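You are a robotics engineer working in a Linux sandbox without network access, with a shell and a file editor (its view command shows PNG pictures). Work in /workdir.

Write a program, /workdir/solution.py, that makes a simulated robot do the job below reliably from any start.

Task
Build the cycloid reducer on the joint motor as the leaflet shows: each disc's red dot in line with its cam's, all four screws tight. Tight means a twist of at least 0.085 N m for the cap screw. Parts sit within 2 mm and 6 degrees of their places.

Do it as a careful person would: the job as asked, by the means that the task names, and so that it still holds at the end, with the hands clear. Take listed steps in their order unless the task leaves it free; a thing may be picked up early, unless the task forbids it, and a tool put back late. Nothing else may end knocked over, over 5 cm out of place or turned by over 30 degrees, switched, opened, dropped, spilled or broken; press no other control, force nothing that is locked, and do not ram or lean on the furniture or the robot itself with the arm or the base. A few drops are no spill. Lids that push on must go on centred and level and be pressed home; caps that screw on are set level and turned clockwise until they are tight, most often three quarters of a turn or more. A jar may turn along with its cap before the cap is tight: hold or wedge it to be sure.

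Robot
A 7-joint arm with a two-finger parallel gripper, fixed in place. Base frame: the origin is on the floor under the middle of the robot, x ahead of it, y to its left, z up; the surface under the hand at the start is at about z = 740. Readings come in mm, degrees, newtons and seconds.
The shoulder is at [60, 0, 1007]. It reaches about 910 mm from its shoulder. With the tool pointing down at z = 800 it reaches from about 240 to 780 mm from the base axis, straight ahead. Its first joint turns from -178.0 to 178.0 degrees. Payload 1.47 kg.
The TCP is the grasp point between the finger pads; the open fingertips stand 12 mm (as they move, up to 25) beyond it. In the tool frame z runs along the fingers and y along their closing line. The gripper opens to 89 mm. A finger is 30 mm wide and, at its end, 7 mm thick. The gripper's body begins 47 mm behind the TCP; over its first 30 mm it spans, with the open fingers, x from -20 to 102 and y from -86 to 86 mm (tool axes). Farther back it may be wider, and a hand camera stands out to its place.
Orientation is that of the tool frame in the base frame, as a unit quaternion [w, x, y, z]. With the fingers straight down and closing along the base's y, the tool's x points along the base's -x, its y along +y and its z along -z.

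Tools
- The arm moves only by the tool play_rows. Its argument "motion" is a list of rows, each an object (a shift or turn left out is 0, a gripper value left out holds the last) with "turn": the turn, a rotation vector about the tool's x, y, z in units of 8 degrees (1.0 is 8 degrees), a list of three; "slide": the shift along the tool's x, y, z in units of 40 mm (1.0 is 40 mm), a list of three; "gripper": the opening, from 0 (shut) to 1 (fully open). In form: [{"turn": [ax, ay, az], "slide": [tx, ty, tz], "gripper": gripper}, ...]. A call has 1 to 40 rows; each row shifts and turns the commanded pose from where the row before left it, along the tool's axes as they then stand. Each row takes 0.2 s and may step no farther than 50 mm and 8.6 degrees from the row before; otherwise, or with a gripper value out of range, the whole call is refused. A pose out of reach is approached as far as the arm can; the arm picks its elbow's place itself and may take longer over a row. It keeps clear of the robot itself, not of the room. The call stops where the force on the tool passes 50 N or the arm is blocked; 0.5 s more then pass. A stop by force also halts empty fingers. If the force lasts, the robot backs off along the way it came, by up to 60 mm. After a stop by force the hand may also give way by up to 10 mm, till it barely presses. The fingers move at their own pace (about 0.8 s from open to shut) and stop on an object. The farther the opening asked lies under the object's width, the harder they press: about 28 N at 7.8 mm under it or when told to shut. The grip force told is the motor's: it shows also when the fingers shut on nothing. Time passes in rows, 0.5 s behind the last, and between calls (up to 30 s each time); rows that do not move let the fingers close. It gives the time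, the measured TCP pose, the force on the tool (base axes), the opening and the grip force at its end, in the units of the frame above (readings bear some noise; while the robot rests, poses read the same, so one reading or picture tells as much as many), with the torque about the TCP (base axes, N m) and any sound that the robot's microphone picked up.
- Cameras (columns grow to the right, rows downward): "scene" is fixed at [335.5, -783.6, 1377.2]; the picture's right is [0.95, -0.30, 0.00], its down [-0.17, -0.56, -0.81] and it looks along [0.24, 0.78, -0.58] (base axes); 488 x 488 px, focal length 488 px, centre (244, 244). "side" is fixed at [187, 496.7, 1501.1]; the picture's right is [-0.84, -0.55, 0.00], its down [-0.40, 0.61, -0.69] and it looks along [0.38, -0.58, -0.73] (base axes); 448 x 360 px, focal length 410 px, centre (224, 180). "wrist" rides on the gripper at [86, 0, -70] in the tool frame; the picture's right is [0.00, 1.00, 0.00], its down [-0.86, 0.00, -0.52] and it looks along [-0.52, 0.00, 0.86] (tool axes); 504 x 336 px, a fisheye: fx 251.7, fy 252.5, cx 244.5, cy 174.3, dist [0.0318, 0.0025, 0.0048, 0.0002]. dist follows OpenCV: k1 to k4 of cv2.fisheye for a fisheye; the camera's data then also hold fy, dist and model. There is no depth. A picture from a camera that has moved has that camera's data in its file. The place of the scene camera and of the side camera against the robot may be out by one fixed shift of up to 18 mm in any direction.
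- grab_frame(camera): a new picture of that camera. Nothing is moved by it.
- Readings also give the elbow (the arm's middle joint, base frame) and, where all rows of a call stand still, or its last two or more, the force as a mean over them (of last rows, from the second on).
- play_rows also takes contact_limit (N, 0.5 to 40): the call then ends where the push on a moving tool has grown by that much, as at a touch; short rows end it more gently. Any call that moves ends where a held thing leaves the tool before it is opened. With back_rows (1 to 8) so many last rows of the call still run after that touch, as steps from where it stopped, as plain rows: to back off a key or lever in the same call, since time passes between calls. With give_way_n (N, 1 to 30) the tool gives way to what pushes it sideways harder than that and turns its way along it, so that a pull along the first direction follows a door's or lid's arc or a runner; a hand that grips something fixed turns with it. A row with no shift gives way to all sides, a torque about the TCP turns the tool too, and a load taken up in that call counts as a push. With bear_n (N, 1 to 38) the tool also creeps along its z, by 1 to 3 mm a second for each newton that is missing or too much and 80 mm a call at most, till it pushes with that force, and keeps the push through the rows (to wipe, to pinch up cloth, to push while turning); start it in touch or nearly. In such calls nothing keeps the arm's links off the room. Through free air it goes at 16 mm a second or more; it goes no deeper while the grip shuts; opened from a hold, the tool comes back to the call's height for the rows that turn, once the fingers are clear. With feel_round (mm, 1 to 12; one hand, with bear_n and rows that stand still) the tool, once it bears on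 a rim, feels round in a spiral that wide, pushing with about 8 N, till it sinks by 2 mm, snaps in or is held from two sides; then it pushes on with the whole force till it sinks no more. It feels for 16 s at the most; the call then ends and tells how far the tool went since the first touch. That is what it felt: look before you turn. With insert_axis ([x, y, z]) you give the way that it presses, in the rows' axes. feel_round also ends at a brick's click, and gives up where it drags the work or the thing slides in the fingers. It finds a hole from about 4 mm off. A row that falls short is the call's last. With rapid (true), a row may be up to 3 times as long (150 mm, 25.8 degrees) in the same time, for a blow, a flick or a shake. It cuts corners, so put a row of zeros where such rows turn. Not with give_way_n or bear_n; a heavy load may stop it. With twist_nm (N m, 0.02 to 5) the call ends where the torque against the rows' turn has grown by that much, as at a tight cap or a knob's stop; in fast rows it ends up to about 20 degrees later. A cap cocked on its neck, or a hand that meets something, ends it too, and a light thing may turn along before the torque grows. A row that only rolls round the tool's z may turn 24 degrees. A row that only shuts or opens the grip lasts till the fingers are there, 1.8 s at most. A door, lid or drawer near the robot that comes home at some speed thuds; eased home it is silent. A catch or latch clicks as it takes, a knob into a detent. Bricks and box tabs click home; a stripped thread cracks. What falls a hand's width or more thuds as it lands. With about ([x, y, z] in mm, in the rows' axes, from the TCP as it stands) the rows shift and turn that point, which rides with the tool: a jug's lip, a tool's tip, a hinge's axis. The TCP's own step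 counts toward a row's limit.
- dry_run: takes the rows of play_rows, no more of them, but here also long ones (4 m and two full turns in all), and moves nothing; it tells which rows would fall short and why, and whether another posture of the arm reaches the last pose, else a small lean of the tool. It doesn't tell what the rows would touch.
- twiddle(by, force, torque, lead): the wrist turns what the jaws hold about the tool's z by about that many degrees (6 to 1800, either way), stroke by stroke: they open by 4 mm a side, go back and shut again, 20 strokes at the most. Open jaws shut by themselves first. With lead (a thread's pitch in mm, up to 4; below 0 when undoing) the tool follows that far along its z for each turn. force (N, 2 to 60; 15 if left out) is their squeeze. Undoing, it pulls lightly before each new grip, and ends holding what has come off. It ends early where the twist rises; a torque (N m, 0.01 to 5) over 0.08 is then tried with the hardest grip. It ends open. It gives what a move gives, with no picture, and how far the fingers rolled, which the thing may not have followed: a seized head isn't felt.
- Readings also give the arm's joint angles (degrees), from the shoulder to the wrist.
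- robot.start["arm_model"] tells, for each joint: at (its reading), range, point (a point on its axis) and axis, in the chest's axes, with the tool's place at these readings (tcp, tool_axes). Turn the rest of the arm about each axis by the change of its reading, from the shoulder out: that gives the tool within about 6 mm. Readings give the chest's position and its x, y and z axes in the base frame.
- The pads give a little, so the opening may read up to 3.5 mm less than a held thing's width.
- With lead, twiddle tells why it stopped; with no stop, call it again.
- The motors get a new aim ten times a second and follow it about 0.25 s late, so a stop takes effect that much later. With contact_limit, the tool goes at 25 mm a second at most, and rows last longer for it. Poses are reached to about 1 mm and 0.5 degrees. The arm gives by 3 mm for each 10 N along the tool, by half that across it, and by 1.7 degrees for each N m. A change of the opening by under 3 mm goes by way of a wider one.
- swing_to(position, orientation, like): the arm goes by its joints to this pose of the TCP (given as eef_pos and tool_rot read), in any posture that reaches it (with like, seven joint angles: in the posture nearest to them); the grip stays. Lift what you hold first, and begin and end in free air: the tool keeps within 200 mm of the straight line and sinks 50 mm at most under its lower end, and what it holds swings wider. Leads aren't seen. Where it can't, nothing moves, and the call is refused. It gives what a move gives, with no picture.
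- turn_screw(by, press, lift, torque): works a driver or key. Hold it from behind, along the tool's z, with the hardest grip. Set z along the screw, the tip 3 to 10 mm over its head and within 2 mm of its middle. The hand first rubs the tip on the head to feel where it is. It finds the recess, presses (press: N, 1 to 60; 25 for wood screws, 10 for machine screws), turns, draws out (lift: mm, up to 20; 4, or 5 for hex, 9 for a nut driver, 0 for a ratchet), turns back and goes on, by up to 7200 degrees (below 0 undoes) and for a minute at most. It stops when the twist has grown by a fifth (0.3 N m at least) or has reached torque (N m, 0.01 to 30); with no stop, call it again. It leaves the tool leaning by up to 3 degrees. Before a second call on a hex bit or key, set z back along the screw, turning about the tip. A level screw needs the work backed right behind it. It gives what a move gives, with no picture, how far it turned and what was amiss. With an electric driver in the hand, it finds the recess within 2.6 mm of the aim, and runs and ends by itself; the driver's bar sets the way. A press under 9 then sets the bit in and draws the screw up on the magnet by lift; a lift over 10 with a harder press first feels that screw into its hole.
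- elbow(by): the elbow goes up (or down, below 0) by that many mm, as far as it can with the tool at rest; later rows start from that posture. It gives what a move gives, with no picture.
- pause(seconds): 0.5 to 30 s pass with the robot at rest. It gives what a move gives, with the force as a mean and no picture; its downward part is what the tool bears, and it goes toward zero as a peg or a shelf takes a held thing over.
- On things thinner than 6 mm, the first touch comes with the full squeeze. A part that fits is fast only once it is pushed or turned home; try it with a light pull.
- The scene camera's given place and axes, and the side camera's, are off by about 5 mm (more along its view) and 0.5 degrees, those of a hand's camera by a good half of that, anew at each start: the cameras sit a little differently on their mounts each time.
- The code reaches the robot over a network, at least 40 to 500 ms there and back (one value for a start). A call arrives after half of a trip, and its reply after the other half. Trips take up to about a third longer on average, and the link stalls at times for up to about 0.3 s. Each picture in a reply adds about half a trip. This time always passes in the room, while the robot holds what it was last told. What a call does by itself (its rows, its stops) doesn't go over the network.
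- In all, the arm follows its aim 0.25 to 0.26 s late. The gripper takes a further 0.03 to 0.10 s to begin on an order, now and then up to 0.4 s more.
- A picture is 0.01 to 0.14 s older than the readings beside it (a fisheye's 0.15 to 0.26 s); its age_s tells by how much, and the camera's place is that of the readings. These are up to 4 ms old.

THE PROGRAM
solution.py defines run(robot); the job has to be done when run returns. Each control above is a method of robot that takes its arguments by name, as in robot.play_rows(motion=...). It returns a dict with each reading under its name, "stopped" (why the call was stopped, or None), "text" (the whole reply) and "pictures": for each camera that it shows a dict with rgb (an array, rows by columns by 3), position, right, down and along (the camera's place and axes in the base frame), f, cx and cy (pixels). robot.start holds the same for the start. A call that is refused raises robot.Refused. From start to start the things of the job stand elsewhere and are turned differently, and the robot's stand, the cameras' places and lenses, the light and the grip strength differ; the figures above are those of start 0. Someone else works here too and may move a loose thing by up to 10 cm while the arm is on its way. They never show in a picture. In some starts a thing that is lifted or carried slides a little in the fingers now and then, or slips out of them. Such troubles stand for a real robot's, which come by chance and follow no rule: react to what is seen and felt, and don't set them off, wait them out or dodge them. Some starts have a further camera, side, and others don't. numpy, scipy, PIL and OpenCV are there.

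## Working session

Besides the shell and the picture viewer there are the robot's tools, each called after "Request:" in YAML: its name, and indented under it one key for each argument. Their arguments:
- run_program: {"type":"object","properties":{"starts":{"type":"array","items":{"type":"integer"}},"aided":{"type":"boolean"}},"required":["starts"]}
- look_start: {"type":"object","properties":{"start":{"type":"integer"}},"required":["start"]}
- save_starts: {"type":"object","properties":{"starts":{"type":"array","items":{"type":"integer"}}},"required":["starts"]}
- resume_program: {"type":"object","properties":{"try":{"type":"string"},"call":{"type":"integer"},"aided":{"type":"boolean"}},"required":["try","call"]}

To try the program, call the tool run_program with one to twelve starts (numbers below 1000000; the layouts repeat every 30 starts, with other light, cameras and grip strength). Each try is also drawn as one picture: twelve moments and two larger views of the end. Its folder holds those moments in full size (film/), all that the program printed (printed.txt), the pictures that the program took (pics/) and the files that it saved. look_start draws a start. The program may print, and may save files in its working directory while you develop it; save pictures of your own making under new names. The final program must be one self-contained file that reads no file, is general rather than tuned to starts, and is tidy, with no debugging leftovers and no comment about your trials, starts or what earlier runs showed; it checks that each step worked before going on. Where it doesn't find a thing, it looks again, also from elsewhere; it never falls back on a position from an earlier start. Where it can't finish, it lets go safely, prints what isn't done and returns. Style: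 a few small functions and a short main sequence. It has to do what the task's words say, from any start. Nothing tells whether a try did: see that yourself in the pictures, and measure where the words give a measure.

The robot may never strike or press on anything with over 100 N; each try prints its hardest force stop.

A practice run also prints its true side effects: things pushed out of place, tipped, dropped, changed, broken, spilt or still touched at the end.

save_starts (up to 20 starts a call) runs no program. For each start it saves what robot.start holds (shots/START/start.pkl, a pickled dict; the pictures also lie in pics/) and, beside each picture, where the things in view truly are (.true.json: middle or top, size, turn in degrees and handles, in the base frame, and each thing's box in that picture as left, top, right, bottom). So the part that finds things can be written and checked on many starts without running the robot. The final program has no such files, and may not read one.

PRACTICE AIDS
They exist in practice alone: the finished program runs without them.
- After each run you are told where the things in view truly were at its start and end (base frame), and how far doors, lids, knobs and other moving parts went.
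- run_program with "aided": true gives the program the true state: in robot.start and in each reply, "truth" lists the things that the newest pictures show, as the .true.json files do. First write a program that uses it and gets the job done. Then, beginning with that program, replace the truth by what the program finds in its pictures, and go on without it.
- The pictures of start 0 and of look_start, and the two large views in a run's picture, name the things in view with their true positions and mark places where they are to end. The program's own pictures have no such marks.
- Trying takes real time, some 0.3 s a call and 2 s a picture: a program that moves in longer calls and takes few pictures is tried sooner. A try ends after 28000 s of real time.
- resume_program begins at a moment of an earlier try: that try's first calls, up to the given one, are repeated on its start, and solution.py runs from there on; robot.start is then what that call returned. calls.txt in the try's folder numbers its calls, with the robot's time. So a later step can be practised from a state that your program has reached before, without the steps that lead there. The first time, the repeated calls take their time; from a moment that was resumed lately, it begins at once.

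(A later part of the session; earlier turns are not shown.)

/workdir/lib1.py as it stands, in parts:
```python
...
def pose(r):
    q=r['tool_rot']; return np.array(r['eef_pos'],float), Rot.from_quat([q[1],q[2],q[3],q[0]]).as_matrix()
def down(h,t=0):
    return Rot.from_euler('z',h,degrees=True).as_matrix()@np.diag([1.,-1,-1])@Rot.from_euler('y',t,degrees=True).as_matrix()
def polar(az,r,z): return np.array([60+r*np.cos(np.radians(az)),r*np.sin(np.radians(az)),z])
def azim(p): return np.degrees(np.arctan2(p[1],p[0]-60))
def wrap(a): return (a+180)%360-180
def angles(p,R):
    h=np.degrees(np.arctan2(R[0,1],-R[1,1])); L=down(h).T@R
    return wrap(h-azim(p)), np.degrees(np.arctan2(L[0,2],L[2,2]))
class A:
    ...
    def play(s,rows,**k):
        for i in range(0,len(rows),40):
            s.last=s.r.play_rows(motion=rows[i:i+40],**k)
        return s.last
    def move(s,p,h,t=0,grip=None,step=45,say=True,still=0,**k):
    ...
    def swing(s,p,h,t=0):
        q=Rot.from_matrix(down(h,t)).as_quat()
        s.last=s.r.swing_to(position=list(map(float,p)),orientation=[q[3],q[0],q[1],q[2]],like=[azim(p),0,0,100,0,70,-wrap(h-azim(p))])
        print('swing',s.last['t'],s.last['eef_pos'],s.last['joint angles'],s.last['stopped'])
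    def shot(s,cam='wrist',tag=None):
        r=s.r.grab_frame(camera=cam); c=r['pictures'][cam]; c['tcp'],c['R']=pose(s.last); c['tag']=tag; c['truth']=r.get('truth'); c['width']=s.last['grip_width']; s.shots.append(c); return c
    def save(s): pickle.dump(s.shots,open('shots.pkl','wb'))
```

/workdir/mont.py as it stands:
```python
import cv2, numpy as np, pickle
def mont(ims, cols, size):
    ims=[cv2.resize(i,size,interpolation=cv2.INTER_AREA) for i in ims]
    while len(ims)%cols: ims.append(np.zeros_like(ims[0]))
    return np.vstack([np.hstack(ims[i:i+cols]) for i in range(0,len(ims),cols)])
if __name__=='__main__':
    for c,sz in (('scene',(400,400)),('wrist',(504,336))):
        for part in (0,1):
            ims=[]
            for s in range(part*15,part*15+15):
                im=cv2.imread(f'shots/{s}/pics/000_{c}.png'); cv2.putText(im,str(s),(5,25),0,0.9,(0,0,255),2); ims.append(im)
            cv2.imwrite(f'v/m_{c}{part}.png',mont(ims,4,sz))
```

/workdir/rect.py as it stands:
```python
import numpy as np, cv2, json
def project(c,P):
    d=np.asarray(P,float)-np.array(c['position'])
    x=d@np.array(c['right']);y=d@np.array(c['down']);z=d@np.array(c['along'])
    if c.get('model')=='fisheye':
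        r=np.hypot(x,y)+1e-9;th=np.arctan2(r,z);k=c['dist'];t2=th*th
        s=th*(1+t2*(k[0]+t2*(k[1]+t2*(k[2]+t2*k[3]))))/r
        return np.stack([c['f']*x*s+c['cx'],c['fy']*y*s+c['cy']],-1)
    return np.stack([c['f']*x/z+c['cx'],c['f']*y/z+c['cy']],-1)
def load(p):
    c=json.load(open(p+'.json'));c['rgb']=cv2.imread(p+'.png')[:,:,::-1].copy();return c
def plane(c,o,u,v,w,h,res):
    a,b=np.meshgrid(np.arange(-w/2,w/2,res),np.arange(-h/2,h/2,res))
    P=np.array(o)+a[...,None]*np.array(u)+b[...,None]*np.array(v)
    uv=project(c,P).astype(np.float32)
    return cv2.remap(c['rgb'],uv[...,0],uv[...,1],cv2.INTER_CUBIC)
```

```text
truly, at the start (base frame, mm): brass cam middle [499.0, 423.0, 745.0], turned -70.0 degrees; cycloid disc middle [-10.0, 562.0, 745.0], turned -52.0 degrees; black cam middle [327.0, 218.0, 745.0], turned -123.0 degrees; cycloid disc middle [114.0, 609.0, 745.0], turned -3.0 degrees; steel roller middle [120.0, 750.0, 762.0], turned 132.0 degrees; steel roller middle [275.0, 479.0, 762.0], turned 14.0 degrees; steel roller middle [261.0, 301.0, 762.0], turned -104.0 degrees; steel roller middle [303.0, 277.0, 762.0], turned -53.0 degrees; steel roller middle [235.0, 405.0, 762.0], turned -22.0 degrees; steel roller middle [208.0, 365.0, 762.0], turned -47.0 degrees; steel roller middle [256.0, 207.0, 762.0], turned -60.0 degrees; steel roller middle [243.0, 570.0, 762.0], turned 155.0 degrees; output flange middle [398.0, 178.0, 767.0], turned 36.0 degrees; ball bearing middle [313.0, 592.0, 745.0], turned -22.0 degrees; reducer cover middle [496.0, 255.0, 767.0], turned -18.0 degrees; cap screw middle [503.0, 125.0, 772.0], turned -45.0 degrees
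truly, at the end (base frame, mm): brass cam middle [499.0, 423.0, 745.0], turned -70.0 degrees; cycloid disc middle [-10.0, 562.0, 745.0], turned -52.0 degrees; black cam middle [327.0, 218.0, 745.0], turned -123.0 degrees; cycloid disc middle [114.0, 609.0, 745.0], turned -3.0 degrees; steel roller middle [120.0, 750.0, 762.0], turned 132.0 degrees; steel roller middle [275.0, 479.0, 762.0], turned 14.0 degrees; steel roller middle [261.0, 301.0, 762.0], turned -104.0 degrees; steel roller middle [303.0, 277.0, 762.0], turned -53.0 degrees; steel roller middle [235.0, 405.0, 762.0], turned -22.0 degrees; steel roller middle [208.0, 365.0, 762.0], turned -47.0 degrees; steel roller middle [256.0, 207.0, 762.0], turned -60.0 degrees; steel roller middle [243.0, 570.0, 762.0], turned 155.0 degrees; output flange middle [398.0, 178.0, 767.0], turned 36.0 degrees; ball bearing middle [313.0, 592.0, 745.0], turned -22.0 degrees; reducer cover middle [496.0, 255.0, 767.0], turned -18.0 degrees; cap screw middle [503.0, 125.0, 772.0], turned -45.0 degrees
swing 3.1 [339.3, 286.6, 1059.5] [12.8, -35.2, 26.3, 136.3, 21.1, 57.3, -17.0] None
move [460.   0. 960.] 0 20 err [-0.3 -1.8 -2.1] [0.   0.08 0.  ] t 5.7 None [0.7, 0.2, -0.2] [-14.6, -27.0, 14.3, 150.4, 11.4, 36.4, -8.7]
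move [406.4 200.  960. ] 30 20 err [0.69 1.1  2.1 ] [ 0.   -0.27 -0.23] t 7.8 None [0.1, -0.5, -0.2] [4.4, -29.0, 25.3, 149.5, 19.7, 38.2, -14.2]
move [260.  346.4 960. ] 60 20 err [-3.1   2.69  0.2 ] [0.08 0.36 0.01] t 10.0 None [-0.6, 0.7, 0.3] [25.7, -31.0, 33.8, 148.9, 27.6, 40.3, -20.0]
move [ 60. 400. 960.] 90 20 err [-0.7 -1.9  0.5] [-0.13 -0.31 -0.14] t 12.1 None [0.3, -0.1, 0.5] [46.1, -35.6, 42.0, 148.5, 35.8, 43.8, -26.4]
move [115.8 637.6 960. ] 85 20 err [-0.88 -0.96 -1.7 ] [-0.11  0.02  0.23] t 14.4 None [0.0, 1.3, 0.2] [42.0, 28.6, 51.3, 98.6, -31.7, 45.7, 19.6]
move [289.4 597.5 960. ] 69 20 err [ 0.74 -0.99 -0.1 ] [0.15 0.1  0.09] t 16.4 None [0.3, 0.1, -0.2] [29.7, 26.3, 46.0, 98.9, -26.9, 44.2, 16.7]
move [445.2 511.1 960. ] 53 20 err [ 3.84 -1.23  2.1 ] [ 0.23 -0.1   0.09] t 18.4 None [0.7, -0.6, 0.8] [18.3, 24.6, 40.0, 98.6, -22.6, 43.4, 13.8]
move [571.1 385.2 960. ] 37 20 err [-0.33  2.14 -2.5 ] [ 0.01 -0.03 -0.06] t 20.5 None [0.4, 0.8, 0.6] [6.4, 23.8, 35.7, 98.9, -20.5, 42.7, 13.2]
move [657.5 229.4 960. ] 21 20 err [-2.39  0.84  1.5 ] [-0.1   0.19 -0.07] t 22.8 None [0.0, -0.3, 0.3] [-4.3, 21.7, 29.2, 99.4, -15.7, 42.4, 10.3]
move [697.6  55.8 960. ] 5 20 err [ 1.64 -0.58  0.6 ] [ 0.05 -0.05  0.01] t 24.8 None [-0.3, 0.5, 1.1] [-16.7, 21.4, 24.7, 99.1, -13.3, 41.7, 8.3]

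start 40: the program ran to its end; ended at 28 s after 21 calls; force stops 0; side effects: none; picture: runs/006_start40/film.png
truly, at the start (base frame, mm): brass cam middle [536.0, -114.0, 745.0], turned -82.0 degrees; cycloid disc middle [825.0, 124.0, 745.0], turned 43.0 degrees; black cam middle [684.0, 40.0, 745.0], turned 59.0 degrees; cycloid disc middle [789.0, 251.0, 745.0], turned 157.0 degrees; steel roller middle [548.0, 22.0, 746.0], turned 0.0 degrees; steel roller middle [513.0, 265.0, 762.0], turned -105.0 degrees; steel roller middle [693.0, 151.0, 762.0], turned 6.0 degrees; steel roller middle [707.0, 239.0, 762.0], turned 116.0 degrees; steel roller middle [541.0, -47.0, 762.0], turned -108.0 degrees; steel roller middle [798.0, -161.0, 762.0], turned -105.0 degrees; steel roller middle [513.0, 20.0, 762.0], turned 151.0 degrees; steel roller middle [492.0, 190.0, 762.0], turned -171.0 degrees; output flange middle [596.0, -205.0, 767.0], turned 114.0 degrees; ball bearing middle [502.0, -248.0, 745.0], turned 113.0 degrees; reducer cover middle [716.0, -200.0, 767.0], turned -75.0 degrees; cap screw middle [594.0, -367.0, 772.0], turned -90.0 degrees
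truly, at the end (base frame, mm): brass cam middle [536.0, -114.0, 745.0], turned -82.0 degrees; cycloid disc middle [825.0, 124.0, 745.0], turned 43.0 degrees; black cam middle [684.0, 40.0, 745.0], turned 59.0 degrees; cycloid disc middle [789.0, 251.0, 745.0], turned 157.0 degrees; steel roller middle [548.0, 22.0, 746.0], turned 0.0 degrees; steel roller middle [513.0, 265.0, 762.0], turned -105.0 degrees; steel roller middle [693.0, 151.0, 762.0], turned 6.0 degrees; steel roller middle [707.0, 239.0, 762.0], turned 116.0 degrees; steel roller middle [541.0, -47.0, 762.0], turned -108.0 degrees; steel roller middle [798.0, -161.0, 762.0], turned -105.0 degrees; steel roller middle [513.0, 20.0, 762.0], turned 151.0 degrees; steel roller middle [492.0, 190.0, 762.0], turned -171.0 degrees; output flange middle [596.0, -205.0, 767.0], turned 114.0 degrees; ball bearing middle [502.0, -248.0, 745.0], turned 113.0 degrees; reducer cover middle [716.0, -200.0, 767.0], turned -75.0 degrees; cap screw middle [594.0, -367.0, 772.0], turned -90.0 degrees
swing 3.3 [443.8, 115.0, 1059.8] [-17.4, -35.5, 27.1, 136.1, 21.9, 57.5, -17.5] None
move [ 342.8 -282.8  960. ] -45 20 err [-3.24 -1.66  0.7 ] [-0.14  0.26  0.31] t 6.4 None [0.2, -0.8, 0.3] [-54.3, -27.0, 8.8, 150.3, 6.9, 36.6, -6.0]
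move [ 446.4 -103.5  960. ] -15 20 err [ 2.73 -0.67  0.4 ] [ 0.08 -0.23 -0.15] t 8.8 None [-0.4, -0.5, -0.1] [-34.9, -27.4, 19.7, 149.6, 15.4, 36.9, -11.3]
move [446.4 103.5 960. ] 15 20 err [1.63 0.67 2.9 ] [-0.2   0.35 -0.21] t 11.1 None [0.4, 0.4, -0.4] [-15.4, -29.7, 29.6, 148.6, 23.0, 39.8, -16.9]
move [342.8 282.8 960. ] 45 20 err [-1.14 -0.64 -1.7 ] [ 0.04 -0.17 -0.12] t 13.4 None [0.5, -0.6, -0.1] [5.9, -33.3, 38.0, 149.3, 32.0, 41.1, -23.7]
move [550.3 411.4 960. ] 40 20 err [0.63 1.62 0.2 ] [-0.13 -0.16  0.11] t 16.1 None [0.2, -0.3, 0.0] [2.0, 26.4, 44.8, 98.3, -27.0, 44.4, 16.8]
move [644.7 260.3 960. ] 24 20 err [-0.87 -0.21 -2.4 ] [0.21 0.02 0.07] t 18.3 None [0.5, 1.6, 0.1] [-9.5, 24.1, 38.7, 99.5, -21.8, 42.7, 13.8]
move [693.8  89.1 960. ] 8 20 err [0.33 0.23 0.8 ] [ 0.08 -0.09  0.17] t 20.6 None [-0.6, 0.3, -0.3] [-21.5, 22.9, 34.0, 99.1, -18.7, 42.5, 11.8]
move [693.8 -89.1 960. ] -8 20 err [ 0.23 -0.53  0.8 ] [0.01 0.15 0.08] t 22.8 None [0.0, 0.3, -0.8] [-33.2, 22.0, 28.8, 99.0, -15.6, 42.3, 9.7]
move [ 644.7 -260.3  960. ] -24 20 err [-1.07 -0.19 -0.9 ] [ 0.04  0.09 -0.04] t 25.0 None [-0.2, 0.4, 0.2] [-42.6, 20.7, 21.1, 99.8, -11.1, 41.3, 7.0]
move [ 550.3 -411.4  960. ] -40 20 err [-0.77  2.48  1.  ] [-0.13  0.06 -0.28] t 27.3 None [0.0, -0.6, 0.5] [-54.4, 19.8, 16.5, 100.1, -8.8, 41.1, 6.0]

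start 41: the program ran to its end; ended at 24 s after 21 calls; force stops 0; side effects: none; picture: runs/006_start41/film.png
truly, at the start (base frame, mm): brass cam middle [556.0, 68.0, 745.0], turned -25.0 degrees; cycloid disc middle [747.0, 210.0, 745.0], turned -66.0 degrees; black cam middle [550.0, 16.0, 745.0], turned 62.0 degrees; cycloid disc middle [601.0, 201.0, 745.0], turned -40.0 degrees; steel roller middle [417.0, -9.0, 762.0], turned 165.0 degrees; steel roller middle [372.0, -92.0, 762.0], turned 39.0 degrees; steel roller middle [511.0, -160.0, 762.0], turned 93.0 degrees; steel roller middle [543.0, -219.0, 762.0], turned 32.0 degrees; steel roller middle [627.0, 324.0, 762.0], turned -13.0 degrees; steel roller middle [673.0, 16.0, 762.0], turned -56.0 degrees; steel roller middle [473.0, -18.0, 762.0], turned -5.0 degrees; steel roller middle [643.0, -26.0, 762.0], turned 5.0 degrees; output flange middle [431.0, -115.0, 767.0], turned -69.0 degrees; ball bearing middle [384.0, -289.0, 745.0], turned -125.0 degrees; reducer cover middle [666.0, -300.0, 767.0], turned 69.0 degrees; cap screw middle [494.0, -367.0, 772.0], turned -90.0 degrees
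truly, at the end (base frame, mm): brass cam middle [556.0, 68.0, 745.0], turned -25.0 degrees; cycloid disc middle [747.0, 210.0, 745.0], turned -66.0 degrees; black cam middle [550.0, 16.0, 745.0], turned 62.0 degrees; cycloid disc middle [601.0, 201.0, 745.0], turned -40.0 degrees; steel roller middle [417.0, -9.0, 762.0], turned 165.0 degrees; steel roller middle [372.0, -92.0, 762.0], turned 39.0 degrees; steel roller middle [511.0, -160.0, 762.0], turned 93.0 degrees; steel roller middle [543.0, -219.0, 762.0], turned 32.0 degrees; steel roller middle [627.0, 324.0, 762.0], turned -13.0 degrees; steel roller middle [673.0, 16.0, 762.0], turned -56.0 degrees; steel roller middle [473.0, -18.0, 762.0], turned -5.0 degrees; steel roller middle [643.0, -26.0, 762.0], turned 5.0 degrees; output flange middle [431.0, -115.0, 767.0], turned -69.0 degrees; ball bearing middle [384.0, -289.0, 745.0], turned -125.0 degrees; reducer cover middle [666.0, -300.0, 767.0], turned 69.0 degrees; cap screw middle [494.0, -367.0, 772.0], turned -90.0 degrees
swing 3.2 [360.8, 263.8, 1059.8] [11.3, -34.3, 23.9, 136.2, 19.1, 57.0, -15.4] None
move [ 342.8 -282.8  960. ] -45 20 err [ 0.66 -0.36  2.3 ] [ 0.01 -0.46 -0.1 ] t 6.6 None [0.7, -0.3, -0.1] [-40.7, -26.7, -4.3, 150.2, -3.0, 36.2, 2.3]
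move [ 446.4 -103.5  960. ] -15 20 err [-1.77  3.33 -4.4 ] [-0.33  0.17 -0.24] t 8.5 None [-0.2, 0.5, -0.3] [-20.5, -26.7, 6.1, 151.1, 3.7, 35.6, -2.0]
move [446.4 103.5 960. ] 15 20 err [ 0.33 -3.23  0.1 ] [ 0.25 -0.07  0.21] t 10.4 None [-0.1, 0.0, -0.4] [-1.0, -27.4, 15.2, 150.2, 12.7, 36.9, -10.2]
move [342.8 282.8 960. ] 45 20 err [0.06 2.46 3.8 ] [ 0.11 -0.02 -0.2 ] t 12.3 None [-0.4, 0.0, 0.1] [19.5, -28.9, 25.2, 149.1, 19.9, 38.7, -14.4]
move [550.3 411.4 960. ] 40 20 err [-1.97 -0.38 -0.8 ] [0.02 0.02 0.26] t 14.5 None [-0.7, 0.8, 0.1] [15.5, 21.5, 28.0, 99.8, -14.9, 41.7, 9.4]
move [644.7 260.3 960. ] 24 20 err [ 0.03 -1.41  1.7 ] [ 0.02  0.   -0.21] t 16.2 None [1.4, -0.8, 0.1] [5.3, 20.6, 21.2, 99.6, -11.0, 41.5, 7.1]
move [693.8  89.1 960. ] 8 20 err [1.43 2.13 0.  ] [-0.05  0.15  0.14] t 18.1 None [-0.7, -0.2, 1.0] [-4.4, 20.5, 14.3, 99.0, -7.5, 41.3, 4.9]
move [693.8 -89.1 960. ] -8 20 err [ 0.43 -2.83  0.1 ] [-0.12  0.16  0.18] t 20.1 None [-1.2, -0.2, 0.4] [-17.2, 20.0, 10.1, 99.4, -5.1, 41.1, 2.8]
move [ 644.7 -260.3  960. ] -24 20 err [-0.17 -0.99 -3.5 ] [ 0.1  -0.16 -0.01] t 22.0 None [-0.1, 0.1, 0.1] [-26.8, 19.7, 3.0, 100.2, -1.2, 40.0, 0.7]
move [ 550.3 -411.4  960. ] -40 20 err [-3.37  0.78  0.3 ] [-0.01 -0.22 -0.12] t 23.9 None [1.3, -0.6, -0.2] [-36.3, 18.9, -4.3, 100.8, 2.3, 40.2, -1.4]
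```

```bash
cd /workdir; ls runs; cat runs/*start31/printed.txt | cut -c1-200
```

```text
003_start0
004_start16
005_start0
006_start30
006_start31
006_start32
006_start33
006_start34
006_start35
006_start36
006_start37
006_start38
006_start39
006_start40
006_start41
swing 3.2 [459.6, 20.7, 1059.6] [-32.5, -35.8, 28.1, 136.0, 23.1, 58.1, -18.6] None
move [460.   0. 960.] 0 20 err [1.1 0.1 0.4] [-0.3  -0.17 -0.29] t 4.8 None [0.1, 0.1, 0.0] [-32.2, -30.6, 31.6, 149.3, 25.1, 39.1, -18.3]
move [406.4 200.  960. ] 30 20 err [-0.51 -0.2   0.7 ] [ 0.1  -0.01  0.15] t 7.0 None [0.2, -1.0, 0.3] [-12.0, -34.3, 40.2, 148.5, 34.3, 42.8, -25.7]
move [260.  346.4 960. ] 60 20 err [-2.6  -0.51  0.3 ] [-0.03 -0.07 -0.22] t 9.2 None [-0.2, 0.1, 0.3] [9.4, -39.5, 47.7, 147.9, 42.5, 47.0, -31.0]
move [ 60. 400. 960.] 90 20 err [ 0.3  0.1 -1.1] [0.03 0.12 0.27] t 11.5 None [-0.6, -0.4, 0.0] [38.6, -39.0, 48.0, 147.7, 43.0, 46.8, -32.2]
move [115.8 637.6 960. ] 85 20 err [ 1.42 -1.66  0.4 ] [-0.12 -0.11  0.04] t 14.1 None [-0.1, 0.6, 0.2] [-47.0, -32.1, 121.3, 98.0, 37.7, 48.3, -23.3]
move [289.4 597.5 960. ] 69 20 err [ 1.24 -0.19  0.1 ] [ 0.33  0.11 -0.16] t 16.3 None [-1.0, 0.2, 0.3] [-61.7, -34.0, 118.9, 97.5, 41.1, 49.3, -24.9]
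move [445.2 511.1 960. ] 53 20 err [-1.96  1.27  2.1 ] [-0.35 -0.    0.14] t 18.5 None [0.4, 0.9, 0.4] [-75.3, -36.6, 115.1, 96.6, 44.0, 51.8, -26.2]
move [571.1 385.2 960. ] 37 20 err [ 0.37 -0.06 -0.1 ] [-0.13  0.04 -0.07] t 20.9 None [0.2, -0.5, -0.2] [-90.8, -37.9, 113.6, 96.6, 46.2, 52.4, -27.3]
move [657.5 229.4 960. ] 21 20 err [ 1.01 -0.66 -2.3 ] [ 0.15 -0.01  0.09] t 23.1 None [-0.7, 0.2, 0.1] [-105.7, -39.9, 111.2, 96.7, 49.5, 53.5, -29.2]
move [697.6  55.8 960. ] 5 20 err [-0.96  0.82 -0.3 ] [0.02 0.06 0.13] t 25.3 None [0.1, 0.1, 0.4] [-120.6, -40.9, 109.5, 96.6, 50.6, 54.6, -29.7]
```

```bash
cd /workdir; python3 - <<'E'
from rect import *
from mont import mont
import pickle
S=pickle.load(open('runs/006_start37/shots.pkl','rb'))
ims=[c['rgb'] for c in S[1:9]]
S=pickle.load(open('runs/006_start38/shots.pkl','rb'))
ims+=[c['rgb'] for c in (S[1],S[2],S[6],S[7])]
cv2.imwrite('v/a.png',mont(ims,4,(504,336))[:,:,::-1])
E
```

```text
(no output)
```

View /workdir/v/a.png

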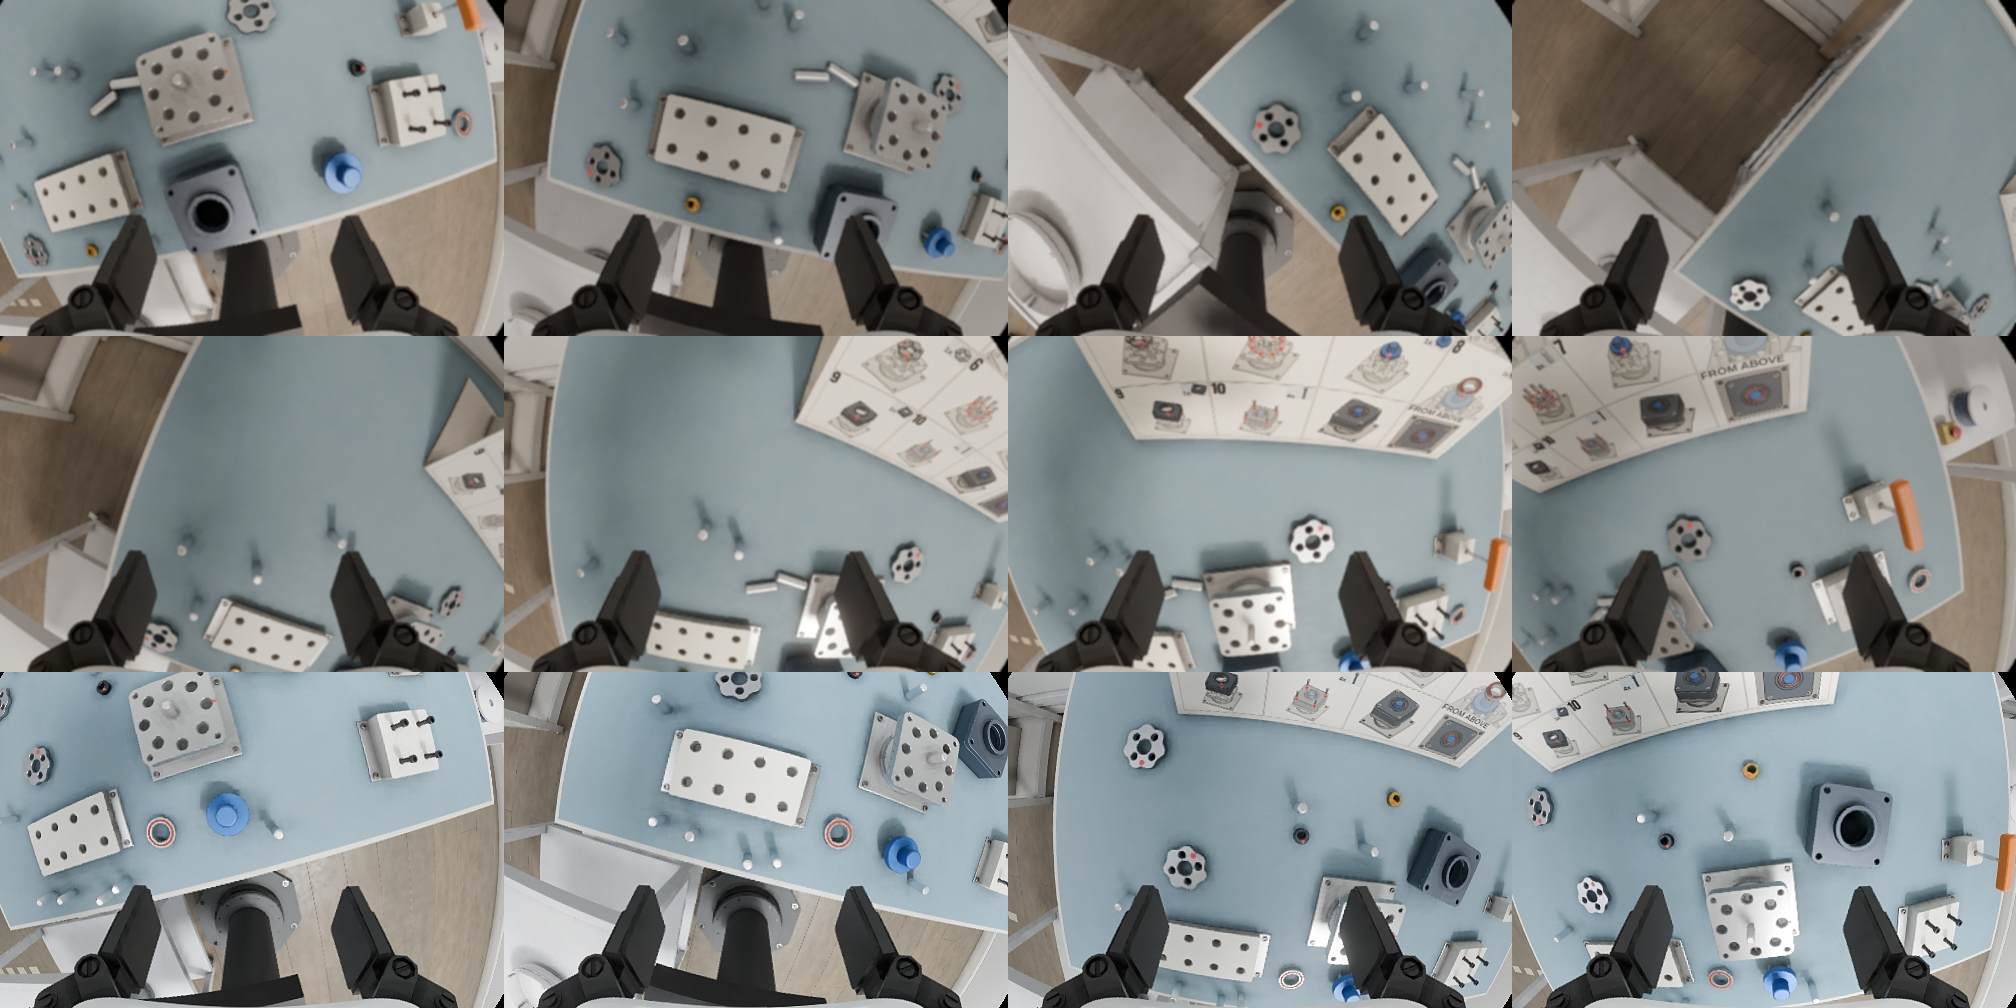

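```bash
cd /workdir; cat > vis0.py <<'E'
import numpy as np, cv2
from scipy.spatial.transform import Rotation as Rot
from scipy.optimize import least_squares
from scipy.ndimage import map_coordinates
def unit(a): a=np.radians(a); return np.stack([np.cos(a),np.sin(a)],-1)
def rot2(a): c,s=unit(a); return np.array([[c,-s],[s,c]])
class View:
    def __init__(s,c,mount=np.zeros(6)):
        s.c=c; s.rgb=c['rgb']; s.set(mount)
    def set(s,mount):
        c=s.c; R=np.column_stack([c['right'],c['down'],c['along']])
        s.R=R@Rot.from_rotvec(mount[:3],degrees=True).as_matrix(); s.p=c['position']+R@mount[3:]; return s
    def project(s,P):
        c=s.c; x,y,z=np.moveaxis((np.asarray(P,float)-s.p)@s.R,-1,0)
        r=np.hypot(x,y)+1e-9; th=np.arctan2(r,z); k=c['dist']; t2=th*th
        g=th*(1+t2*(k[0]+t2*(k[1]+t2*(k[2]+t2*k[3]))))/r
        return np.stack([c['f']*x*g+c['cx'],c['fy']*y*g+c['cy']],-1)
    def sample(s,P):
        uv=s.project(P).astype(np.float32)-PIX
        return cv2.remap(s.rgb.astype(np.float32),uv[...,0],uv[...,1],cv2.INTER_CUBIC,borderMode=cv2.BORDER_REPLICATE)
    def plan(s,c,z,half,res):
        g=np.arange(-half,half+res/2,res); x,y=np.meshgrid(c[0]+g,c[1]+g)
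        return s.sample(np.stack([x,y,np.full_like(x,z)],-1))
PIX=np.float32(0)
def edges(v,P,N,reach,step=.1):
    t=np.arange(-reach,reach+step/2,step)
    prof=v.sample(P[:,None]+t[None,:,None]*N[:,None])
    prof=cv2.GaussianBlur(np.sqrt(np.maximum(prof,0)+10),(0,1),.3/step)
    g=np.linalg.norm(np.gradient(prof,axis=1),axis=2)
    i=g[:,1:-1].argmax(1)+1
    return t[i],g[np.arange(len(i)),i]/step
def circle(v,c,z,r,reach=1.5,n=36):
    c=np.array(c[:2],float);N=np.c_[unit(np.arange(n)*360/n),np.zeros(n)]
    for k in range(3):
        d,w=edges(v,np.r_[c,z]+r*N,N,reach if k==0 else 1.)
        s=least_squares(lambda q:(N[:,:2]@q[:2]+q[2]-d),np.zeros(3),loss='cauchy',f_scale=.3)
        c+=s.x[:2]; rr=r+s.x[2]
    return c,rr,np.median(abs(s.fun))
E
python3 - <<'E'
from vis0 import *
import vis0,pickle
S=[s['pictures']['wrist'] for s in pickle.load(open('runs/005_start0/shots.pkl','rb'))][:9]
for pix in (0,.5):
  vis0.PIX=np.float32(pix)
  def model(q): return np.r_[q[4]*unit(np.arange(8)*45),q[5]*np.sqrt(2)*unit(45+np.arange(4)*90)]@rot2(q[3]).T+q[:2]
  q=np.r_[607,-70,797,0,35.5,38.,np.zeros(6)]
  for it in range(3):
    obs=[]
    for c in S:
        v=View(c,q[6:]);M=model(q)
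        f=[circle(v,m,q[2],6.6 if i<8 else 3.6) for i,m in enumerate(M)]
        obs.append(v.project([np.r_[a[0],q[2]] for a in f]))
        if it==2 and pix: print(np.round([a[1] for a in f],1),np.round(np.median([a[0]-m for a,m in zip(f,M)],0),2))
    def res(q): return np.r_[np.concatenate([(View(c,q[6:]).project(np.c_[model(q),np.full(12,q[2])])-o).ravel() for c,o in zip(S,obs)]),q[6:9]/.3*.3,q[9:]/2*.3]
    s=least_squares(res,q,loss='cauchy',f_scale=.5);q=s.x
    print(np.round(q,2),np.median(abs(s.fun)))
E
```

```text
[ 6.0679e+02 -7.0000e+01  8.0013e+02  9.9000e-01  3.4920e+01  3.7430e+01
  1.0000e-02  8.4000e-01 -7.0000e-01 -2.0800e+00  1.8100e+00 -6.2000e-01] 0.22603113604000669
[ 6.0676e+02 -7.0020e+01  8.0108e+02  1.1700e+00  3.4940e+01  3.7440e+01
  2.0000e-02  9.5000e-01 -8.6000e-01 -2.3400e+00  2.2500e+00 -1.6600e+00] 0.22883850531374605
[ 6.0675e+02 -7.0020e+01  8.0134e+02  1.0000e+00  3.4900e+01  3.7390e+01
  8.0000e-02  8.6000e-01 -7.1000e-01 -2.0900e+00  2.5300e+00 -1.7800e+00] 0.2560582275042975
[ 6.0681e+02 -7.0010e+01  8.0018e+02  3.4000e-01  3.4940e+01  3.7430e+01
  1.0000e-01  4.4000e-01 -1.3000e-01 -1.1800e+00  1.8200e+00 -7.8000e-01] 0.2210588313925399
[ 6.0676e+02 -7.0030e+01  8.0107e+02  6.3000e-01  3.4930e+01  3.7410e+01
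  1.2000e-01  5.5000e-01 -4.1000e-01 -1.5200e+00  2.2300e+00 -1.5800e+00] 0.23459898365643994
[6.2 6.2 6.4 6.1 6.2 6.2 6.2 6.2 3.1 3.1 3.2 3.2] [ 0.09 -0.21]
[6.2 6.2 6.2 6.5 6.3 6.3 6.3 6.3 3.1 3.2 3.3 3.3] [-0.19  0.09]
[6.9 6.3 6.3 6.3 6.9 6.8 6.9 6.9 3.1 3.3 3.7 3.3] [-0.07 -0.18]
[6.3 6.9 6.9 6.9 6.8 6.9 6.3 6.2 3.3 3.7 3.5 3.2] [-0.03 -0.05]
[6.2 6.2 6.2 6.2 6.7 6.5 6.6 6.2 3.2 3.2 3.2 3.2] [-0.06  0.29]
[6.3 6.3 6.4 6.2 6.2 6.2 6.2 6.4 3.3 3.1 3.2 3.1] [0.17 0.07]
[6.5 6.5 6.3 6.4 6.6 6.7 6.8 6.9 3.2 3.3 3.6 3.5] [-0.08  0.07]
[6.2 6.3 6.2 6.2 6.5 6.8 6.2 6.4 3.2 3.1 3.6 3.2] [0.06 0.27]
[6.3 6.2 6.6 6.3 6.7 6.6 6.6 6.8 3.1 3.3 3.3 3.7] [-0.6  -0.15]
[ 6.0675e+02 -7.0030e+01  8.0135e+02  8.8000e-01  3.4920e+01  3.7410e+01
  1.8000e-01  7.0000e-01 -6.1000e-01 -1.9600e+00  2.5000e+00 -1.8600e+00] 0.24946091370212287
```

```bash
cd /workdir; python3 - <<'E'
from vis0 import *
import vis0,pickle
S=[s['pictures']['wrist'] for s in pickle.load(open('runs/005_start0/shots.pkl','rb'))]
def model(q): return np.r_[35*unit(np.arange(8)*45),37.5*np.sqrt(2)*unit(45+np.arange(4)*90)]@rot2(q[3]).T+q[:2]
for pix in (0,.5):
  vis0.PIX=np.float32(pix)
  q=np.r_[607,-70,800,0,np.zeros(6)]
  for it in range(3):
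    obs=[]
    for c in S[:9]:
        v=View(c,q[4:]);M=model(q)
        obs.append(v.project([np.r_[circle(v,m,q[2],6.5 if i<8 else 3.4)[0],q[2]] for i,m in enumerate(M)]))
    def res(q): return np.r_[np.concatenate([(View(c,q[4:]).project(np.c_[model(q),np.full(12,q[2])])-o).ravel() for c,o in zip(S,obs)]),q[4:7]/.25,q[7:]/2]
    s=least_squares(res,q,loss='soft_l1',f_scale=1);q=s.x
  print(np.round(q,2).tolist(),np.median(abs(s.fun)))
m=q[4:]
def red(v,c,z,half):
    I=v.plan(c,z,half,.1); r=(I[...,0]-I[...,1:].max(2))/(I.sum(2)+30); r=cv2.GaussianBlur(r,(0,0),3)
    n,lab,st,cen=cv2.connectedComponentsWithStats((r>.6*r.max()).astype(np.uint8)); k=1+st[1:,4].argmax()
    return c+cen[k]*.1-half, np.sqrt(st[k,4]/np.pi)*.1
v=View(S[9],m); c,r,e=circle(v,[681,86],750,10.3,2); print('disc bore',c,r,e); d,dr=red(v,c,750,30); a=np.degrees(np.arctan2(*(d-c)[::-1])); print('dot',np.linalg.norm(d-c),dr,a)
for k in range(4):
    h,r,e=circle(v,c+18.5*unit(a+45+90*k),750,5,2); print(' hole',np.linalg.norm(h-c),np.degrees(np.arctan2(*(h-c)[::-1]))-a,r)
th=np.arange(0,360,360/56); N=np.c_[unit(th+a),np.zeros(56)]
dd,w=edges(v,np.r_[c,750]+28.8*N,N,3); print(np.round((28.8+dd).reshape(7,8),1))
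for i,p,nm in ((10,[743,-131],'black'),(11,[739,-217],'brass')):
    v=View(S[i],m); c,r,e=circle(v,p,750,9.7,1.5); d,dr=red(v,c,750,10); a=np.degrees(np.arctan2(*(d-c)[::-1])); h=circle(v,c-2*unit(a),750,5.3,1)
    print(nm,c,r,e,'dot',np.linalg.norm(d-c),dr,a,'hole',(h[0]-c)@rot2(a),h[1:])
v=View(S[12],m); print('bearing',[circle(v,[673,-148],750,r,1) for r in (12.6,14.5,18,19.7)])
v=View(S[13],m); print('flange',circle(v,[524,-180],795,10.5,1.5),circle(v,[524,-180],795,12,1.))
for z in (766,768,770,772,774): print(z,circle(v,[524,-180],z,24.7,2))
v=View(S[18],m)
for z in (782,784,786): print('cover',z,[np.round(np.r_[(circle(v,[729,-311]+53*unit(-161+45+90*k),z,3.5,2.5)[0]-[729,-311])@rot2(-161)],1).tolist() for k in range(4)])
print([circle(v,[729,-311],794,r,1.5) for r in (21,26)])
ims=[View(S[9],m).plan([681,86],750,40,.16),View(S[10],m).plan([743,-131],750,15,.06),View(S[11],m).plan([739,-217],750,15,.06),View(S[18],m).plan([729,-311],794,40,.16)]
cv2.imwrite('v/a.png',np.hstack([i[::-1][:500,:500] for i in ims])[:,:,::-1])
E
```

```text
[606.75, -70.02, 801.32, 0.08, 0.02, 0.29, 0.04, -0.5, 2.33, -2.05] 0.26823710933177836
[606.74, -70.02, 801.31, 0.11, 0.09, 0.2, 0.02, -0.58, 2.21, -2.03] 0.2746014415291711
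disc bore [680.34463381  87.17574817] 10.080105499301313 0.08975367045762278
dot 22.51067450072487 3.217859629871805 107.87609751594592
 hole 18.446149588577967 44.386301073378704 4.783132215213603
 hole 18.37442530743798 -225.55477887070498 4.756543317417234
 hole 18.266236355131685 -135.49002975676106 4.816332530456239
 hole 18.45688950377324 -44.93237414260417 4.783571365526677
[[26.3 27.6 29.4 31.  31.  30.5 29.2 27.6]
 [27.1 27.9 29.3 30.3 30.7 30.3 28.9 27.1]
 [26.4 27.4 29.  29.9 30.5 29.9 28.3 26.6]
 [26.5 27.2 28.7 29.9 30.3 29.8 28.5 26.9]
 [26.5 27.  28.7 29.8 30.4 29.8 28.6 27.3]
 [26.5 27.  28.9 29.8 30.4 30.2 29.6 27.5]
 [26.8 27.4 28.7 30.3 30.9 30.8 29.3 27.8]]
black [ 742.8120044  -131.55666119] 9.927158821659338 0.06653762088682556 dot 5.690356532297337 2.3534213434057993 -5.858862335056022 hole [-2.35292148  0.49312984] (np.float64(4.979651360833824), np.float64(0.06295674505207771))
brass [ 738.6806763  -217.31103349] 9.892404765044805 0.10355410481203496 dot 7.420812516358148 2.0675835585166342 84.06327465870525 hole [-1.8855222   0.52457971] (np.float64(5.0823287851725665), np.float64(0.14151926475387605))
bearing [(array([ 673.34750312, -147.87168762]), np.float64(12.144124025838593), np.float64(0.06103906404504969)), (array([ 672.80392754, -147.51271609]), np.float64(14.21826095860664), np.float64(0.0891824506709894)), (array([ 673.22025466, -147.75308825]), np.float64(18.31034073352552), np.float64(0.08138182162237573)), (array([ 673.47164016, -147.68244134]), np.float64(19.928438660831347), np.float64(0.20306656468654666))]
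flange (array([ 524.26246059, -180.02949621]), np.float64(10.20256101745491), np.float64(0.08872229295395459)) (array([ 525.17193537, -179.9349482 ]), np.float64(11.756580544235652), np.float64(0.1600308570012046))
766 (array([ 521.58679865, -179.78939052]), np.float64(24.969899463114103), np.float64(0.21723562117224005))
768 (array([ 522.2701283 , -179.89732205]), np.float64(24.913501020277703), np.float64(0.19620114150384582))
770 (array([ 523.46867441, -180.00290007]), np.float64(24.57764580758037), np.float64(0.2054493539865357))
772 (array([ 524.89742363, -179.7344115 ]), np.float64(24.476191811863682), np.float64(0.25299153124933205))
774 (array([ 525.89246215, -179.61525843]), np.float64(24.38124229077932), np.float64(0.17286127226442577))
cover 782 [[37.1, 37.7], [-38.6, 36.9], [-38.2, -38.5], [37.3, -37.8]]
cover 784 [[37.4, 38.1], [-37.1, 37.4], [-36.6, -36.7], [37.5, -36.1]]
cover 786 [[37.6, 38.6], [-35.6, 37.9], [-37.7, -37.2], [37.5, -37.0]]
[(array([ 729.20216777, -311.31343771]), np.float64(20.55340643279458), np.float64(0.09134444833625924)), (array([ 729.23657033, -310.95820649]), np.float64(25.99428508394168), np.float64(0.09232267099317759))][ WARN:0@8.270] global loadsave.cpp:1063 imwrite_ Unsupported depth image for selected encoder is fallbacked to CV_8U.
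```

View /workdir/v/a.png

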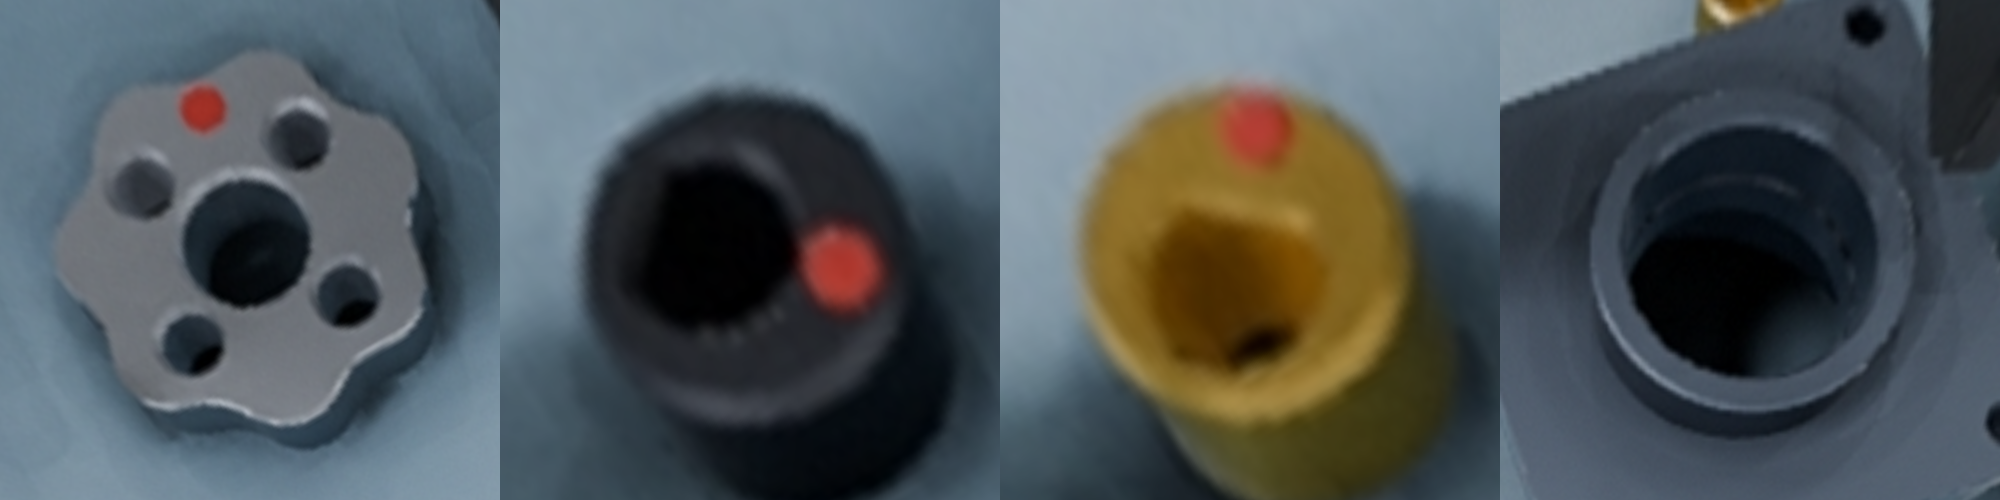

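```bash
cd /workdir; cat > lib2.py <<'E'
LOG=open('log.txt','w')
def log(*a): print(*a,file=LOG,flush=True)
print0=print
def ext(w): return 25-56.7+np.sqrt(56.7**2-((w-17)/2)**2)
def show(tag,r): log(tag,'t',r['t'],r['eef_pos'],'F',r['force'],'M',r['moment'],'w',r['grip_width'],r['gripper_force'],r['stopped'] and r['stopped'][:150], [l for l in r['text'].split('\n') if l.split(':')[0] not in ('t','eef_pos','tool_rot','force','moment','grip_width','gripper_force','joint angles','elbow','chest position','chest axes',"joints allow a turn about the tool's z of") and not l.startswith('stopped')])
def red(v,c,z,half):
    I=v.plan(c,z,half,.1); r=(I[...,0]-I[...,1:].max(2))/(I.sum(2)+30); r=cv2.GaussianBlur(r,(0,0),3)
    n,lab,st,cen=cv2.connectedComponentsWithStats((r>.6*r.max()).astype(np.uint8)); k=1+st[1:,4].argmax()
    return c+cen[k]*.1-half
def ang(d): return np.degrees(np.arctan2(d[1],d[0]))
class B(A):
    mount=np.zeros(6)
    def go(s,p,h,t=0,**k): return s.move(p,h,t,say=False,**k)
    def fine(s,p,h,t=0,tol=.45,n=4):
        for i in range(n):
            s.go(p,h,t); e=pose(s.last)[0]-p
            if np.hypot(e[0],e[1])<tol: break
        log('  fine',i+1,np.round(e,2),round(wrap(azim(p)+angles(*pose(s.last))[0]-h),2))
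    def up(s,z=900,**k):
        p,R=pose(s.last); rel,t=angles(p,R); return s.go([p[0],p[1],z],azim(p)+rel,t,**k)
    def view(s,tag=None): return View(s.shot(tag=tag),s.mount)
    def nadir(s,c,zc,h,t=15):
        R=down(h,t); s.go(np.r_[c[:2],zc]-R@[86,0,-70],h,t,still=1); return s.view('nadir')
    def grip(s,w): return s.play([dict(gripper=w/89)])
    def descend(s,d,lim=5,step=2):
        n=int(np.ceil(d/step)); return s.play([dict(slide=[0,0,d/n/40])]*n,contact_limit=lim)
    def pick(s,c,h,w,ztip,opening=14):
        z=ztip+ext(w); s.go([c[0],c[1],900],h,grip=min(89,w+opening)); s.go([c[0],c[1],z+14],h); s.fine([c[0],c[1],z],h,tol=.7,n=2)
        r=s.grip(0); show('grip',r); p,R=pose(r); s.up(900); show('lifted',s.last); return p,azim(p)+angles(p,R)[0]
E
cat lib1.py vis0.py lib2.py > solution.py; cat >> solution.py <<'E'
def run(robot):
    a=B(robot); a.mount=np.array([.02,.29,.04,-.5,1.7,-.9]); M=np.array([606.75,-70.02])
    a.swing(polar(-30,450,1000),-30,0); robot.elbow(by=100)
    v=a.nadir([739,-217],900,-20)
    c,r,e=circle(v,[739,-217],749.3,9.7,1.5); d=red(v,c,750,10); yaw=ang(d-c); log('brass',c,r,e,np.linalg.norm(d-c),yaw)
    a.up(900)
    p,h=a.pick(c,10,20,742)
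    v=a.view('held')
    hole=(c-2*unit(yaw)-p[:2])@rot2(h); hole[1]=(-2*unit(yaw-h))[1]; dz=p[2]-740; log('hole',hole,dz)
    h1=h+(-90-yaw)
    a.go([*M,900],h1)
    for dyaw,off in ((0,(0,0)),(3,(0,0)),(-3,(0,0)),(6,(0,0)),(-6,(0,0)),(10,(0,0)),(0,(1,0)),(0,(0,1.5)),(0,(-2.5,0))):
        hh=h1+dyaw; xy=M-rot2(hh)@hole+off
        a.fine(np.r_[xy,833+dz],hh)
        if dyaw==0 and off==(0,0): a.view('over')
        r=a.descend(14,6); show(f'try {dyaw} {off} bottom {r["eef_pos"][2]-dz:.1f}',r)
        if r['stopped']:
            r=a.play([{}]*3,bear_n=10,feel_round=3); show(f'  feel bottom {r["eef_pos"][2]-dz:.1f}',r)
        a.up(835+dz,step=5); show('  up',a.last)
    a.view('after')
    a.fine(np.r_[M-rot2(h1)@hole,833+dz],h1)
    r=a.play([{}]*3,bear_n=10,feel_round=3); show(f'  feel bottom {r["eef_pos"][2]-dz:.1f}',r)
    show('open',a.grip(30)); a.up(900)
    a.nadir(M,950,0)
    a.up(900)
    v=a.nadir([681,86],910,0)
    c,r,e=circle(v,[681,86],749.5,10.3,1.5); d=red(v,c,750,30); yaw=ang(d-c); log('disc',c,r,e,np.linalg.norm(d-c),yaw)
    a.up(900)
    p,h=a.pick(c,yaw-90+2*360/14,59.5,742)
    v=a.view('held')
    dz=p[2]-740; P,R=pose(a.last); c2,r,e=circle(v,P[:2],P[2]-dz+9.5,10.3,2.5); d=red(v,c2,P[2]-dz+10,30); log('held disc',(c2-P[:2])@rot2(h),(c-p[:2])@rot2(h),r,ang(d-c2),yaw)
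    hole=(c2-P[:2])@rot2(h); h1=h+(-90-yaw)
    h1=wrap(h1); log('h1',h1)
    a.go([*M,900],h1)
    for off in ((0,0),(1,0),(0,1.5),(-2.5,0),(0,0)):
        xy=M+[0,-2]-rot2(h1)@hole+off
        a.fine(np.r_[xy,813+dz],h1)
        r=a.descend(14,6); show(f'try {off} bottom {r["eef_pos"][2]-dz:.1f}',r)
        if r['stopped']:
            r=a.play([{}]*3,bear_n=10,feel_round=3); show(f'  feel bottom {r["eef_pos"][2]-dz:.1f}',r)
        a.up(815+dz,step=5); show('  up',a.last)
    a.fine(np.r_[xy,813+dz],h1)
    r=a.play([{}]*3,bear_n=10,feel_round=3); show(f'  feel bottom {r["eef_pos"][2]-dz:.1f}',r)
    show('open',a.grip(72)); a.up(900)
    a.nadir(M,950,0)
    a.save()
E
```

```text
(no output)
```

Request:
run_program:
  starts: [0]

```text
start 0: the program ran to its end; ended at 180 s after 116 calls; force stops 0; side effects: none; picture: runs/007_start0/film.png
truly, at the start (base frame, mm): brass cam middle [739.0, -217.0, 745.0], turned 78.0 degrees; cycloid disc middle [438.0, 200.0, 745.0], turned 35.0 degrees; black cam middle [743.0, -131.0, 745.0], turned 166.0 degrees; cycloid disc middle [681.0, 86.0, 745.0], turned 107.0 degrees; steel roller middle [795.0, 105.0, 762.0], turned 17.0 degrees; steel roller middle [724.0, -2.0, 762.0], turned 153.0 degrees; steel roller middle [425.0, -71.0, 762.0], turned -124.0 degrees; steel roller middle [487.0, -92.0, 762.0], turned 12.0 degrees; steel roller middle [484.0, -15.0, 762.0], turned 51.0 degrees; steel roller middle [454.0, -20.0, 762.0], turned 82.0 degrees; steel roller middle [737.0, -82.0, 762.0], turned -130.0 degrees; steel roller middle [766.0, 80.0, 762.0], turned -178.0 degrees; output flange middle [524.0, -180.0, 767.0], turned -176.0 degrees; ball bearing middle [673.0, -148.0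, 745.0], turned -3.0 degrees; reducer cover middle [729.0, -311.0, 767.0], turned -161.0 degrees; cap screw middle [544.0, -367.0, 772.0], turned -90.0 degrees
truly, at the end (base frame, mm): brass cam middle [607.0, -72.0, 807.0], turned -96.0 degrees; cycloid disc middle [438.0, 200.0, 745.0], turned 35.0 degrees; black cam middle [743.0, -131.0, 745.0], turned 166.0 degrees; cycloid disc middle [607.0, -72.0, 807.0], turned -90.0 degrees; steel roller middle [795.0, 105.0, 762.0], turned 17.0 degrees; steel roller middle [724.0, -2.0, 762.0], turned 153.0 degrees; steel roller middle [425.0, -71.0, 762.0], turned -124.0 degrees; steel roller middle [487.0, -92.0, 762.0], turned 12.0 degrees; steel roller middle [484.0, -15.0, 762.0], turned 51.0 degrees; steel roller middle [454.0, -20.0, 762.0], turned 82.0 degrees; steel roller middle [737.0, -82.0, 762.0], turned -130.0 degrees; steel roller middle [766.0, 80.0, 762.0], turned -178.0 degrees; output flange middle [524.0, -180.0, 767.0], turned -176.0 degrees; ball bearing middle [673.0, -148.0, 745.0], turned -3.0 degrees; reducer cover middle [729.0, -311.0, 767.0], turned -161.0 degrees; cap screw middle [544.0, -367.0, 772.0], turned -90.0 degrees
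swing 3.5 [450.1, -225.0, 1000.2] [-24.7, -4.7, -5.1, 116.6, -0.6, 68.2, 0.7] None
```

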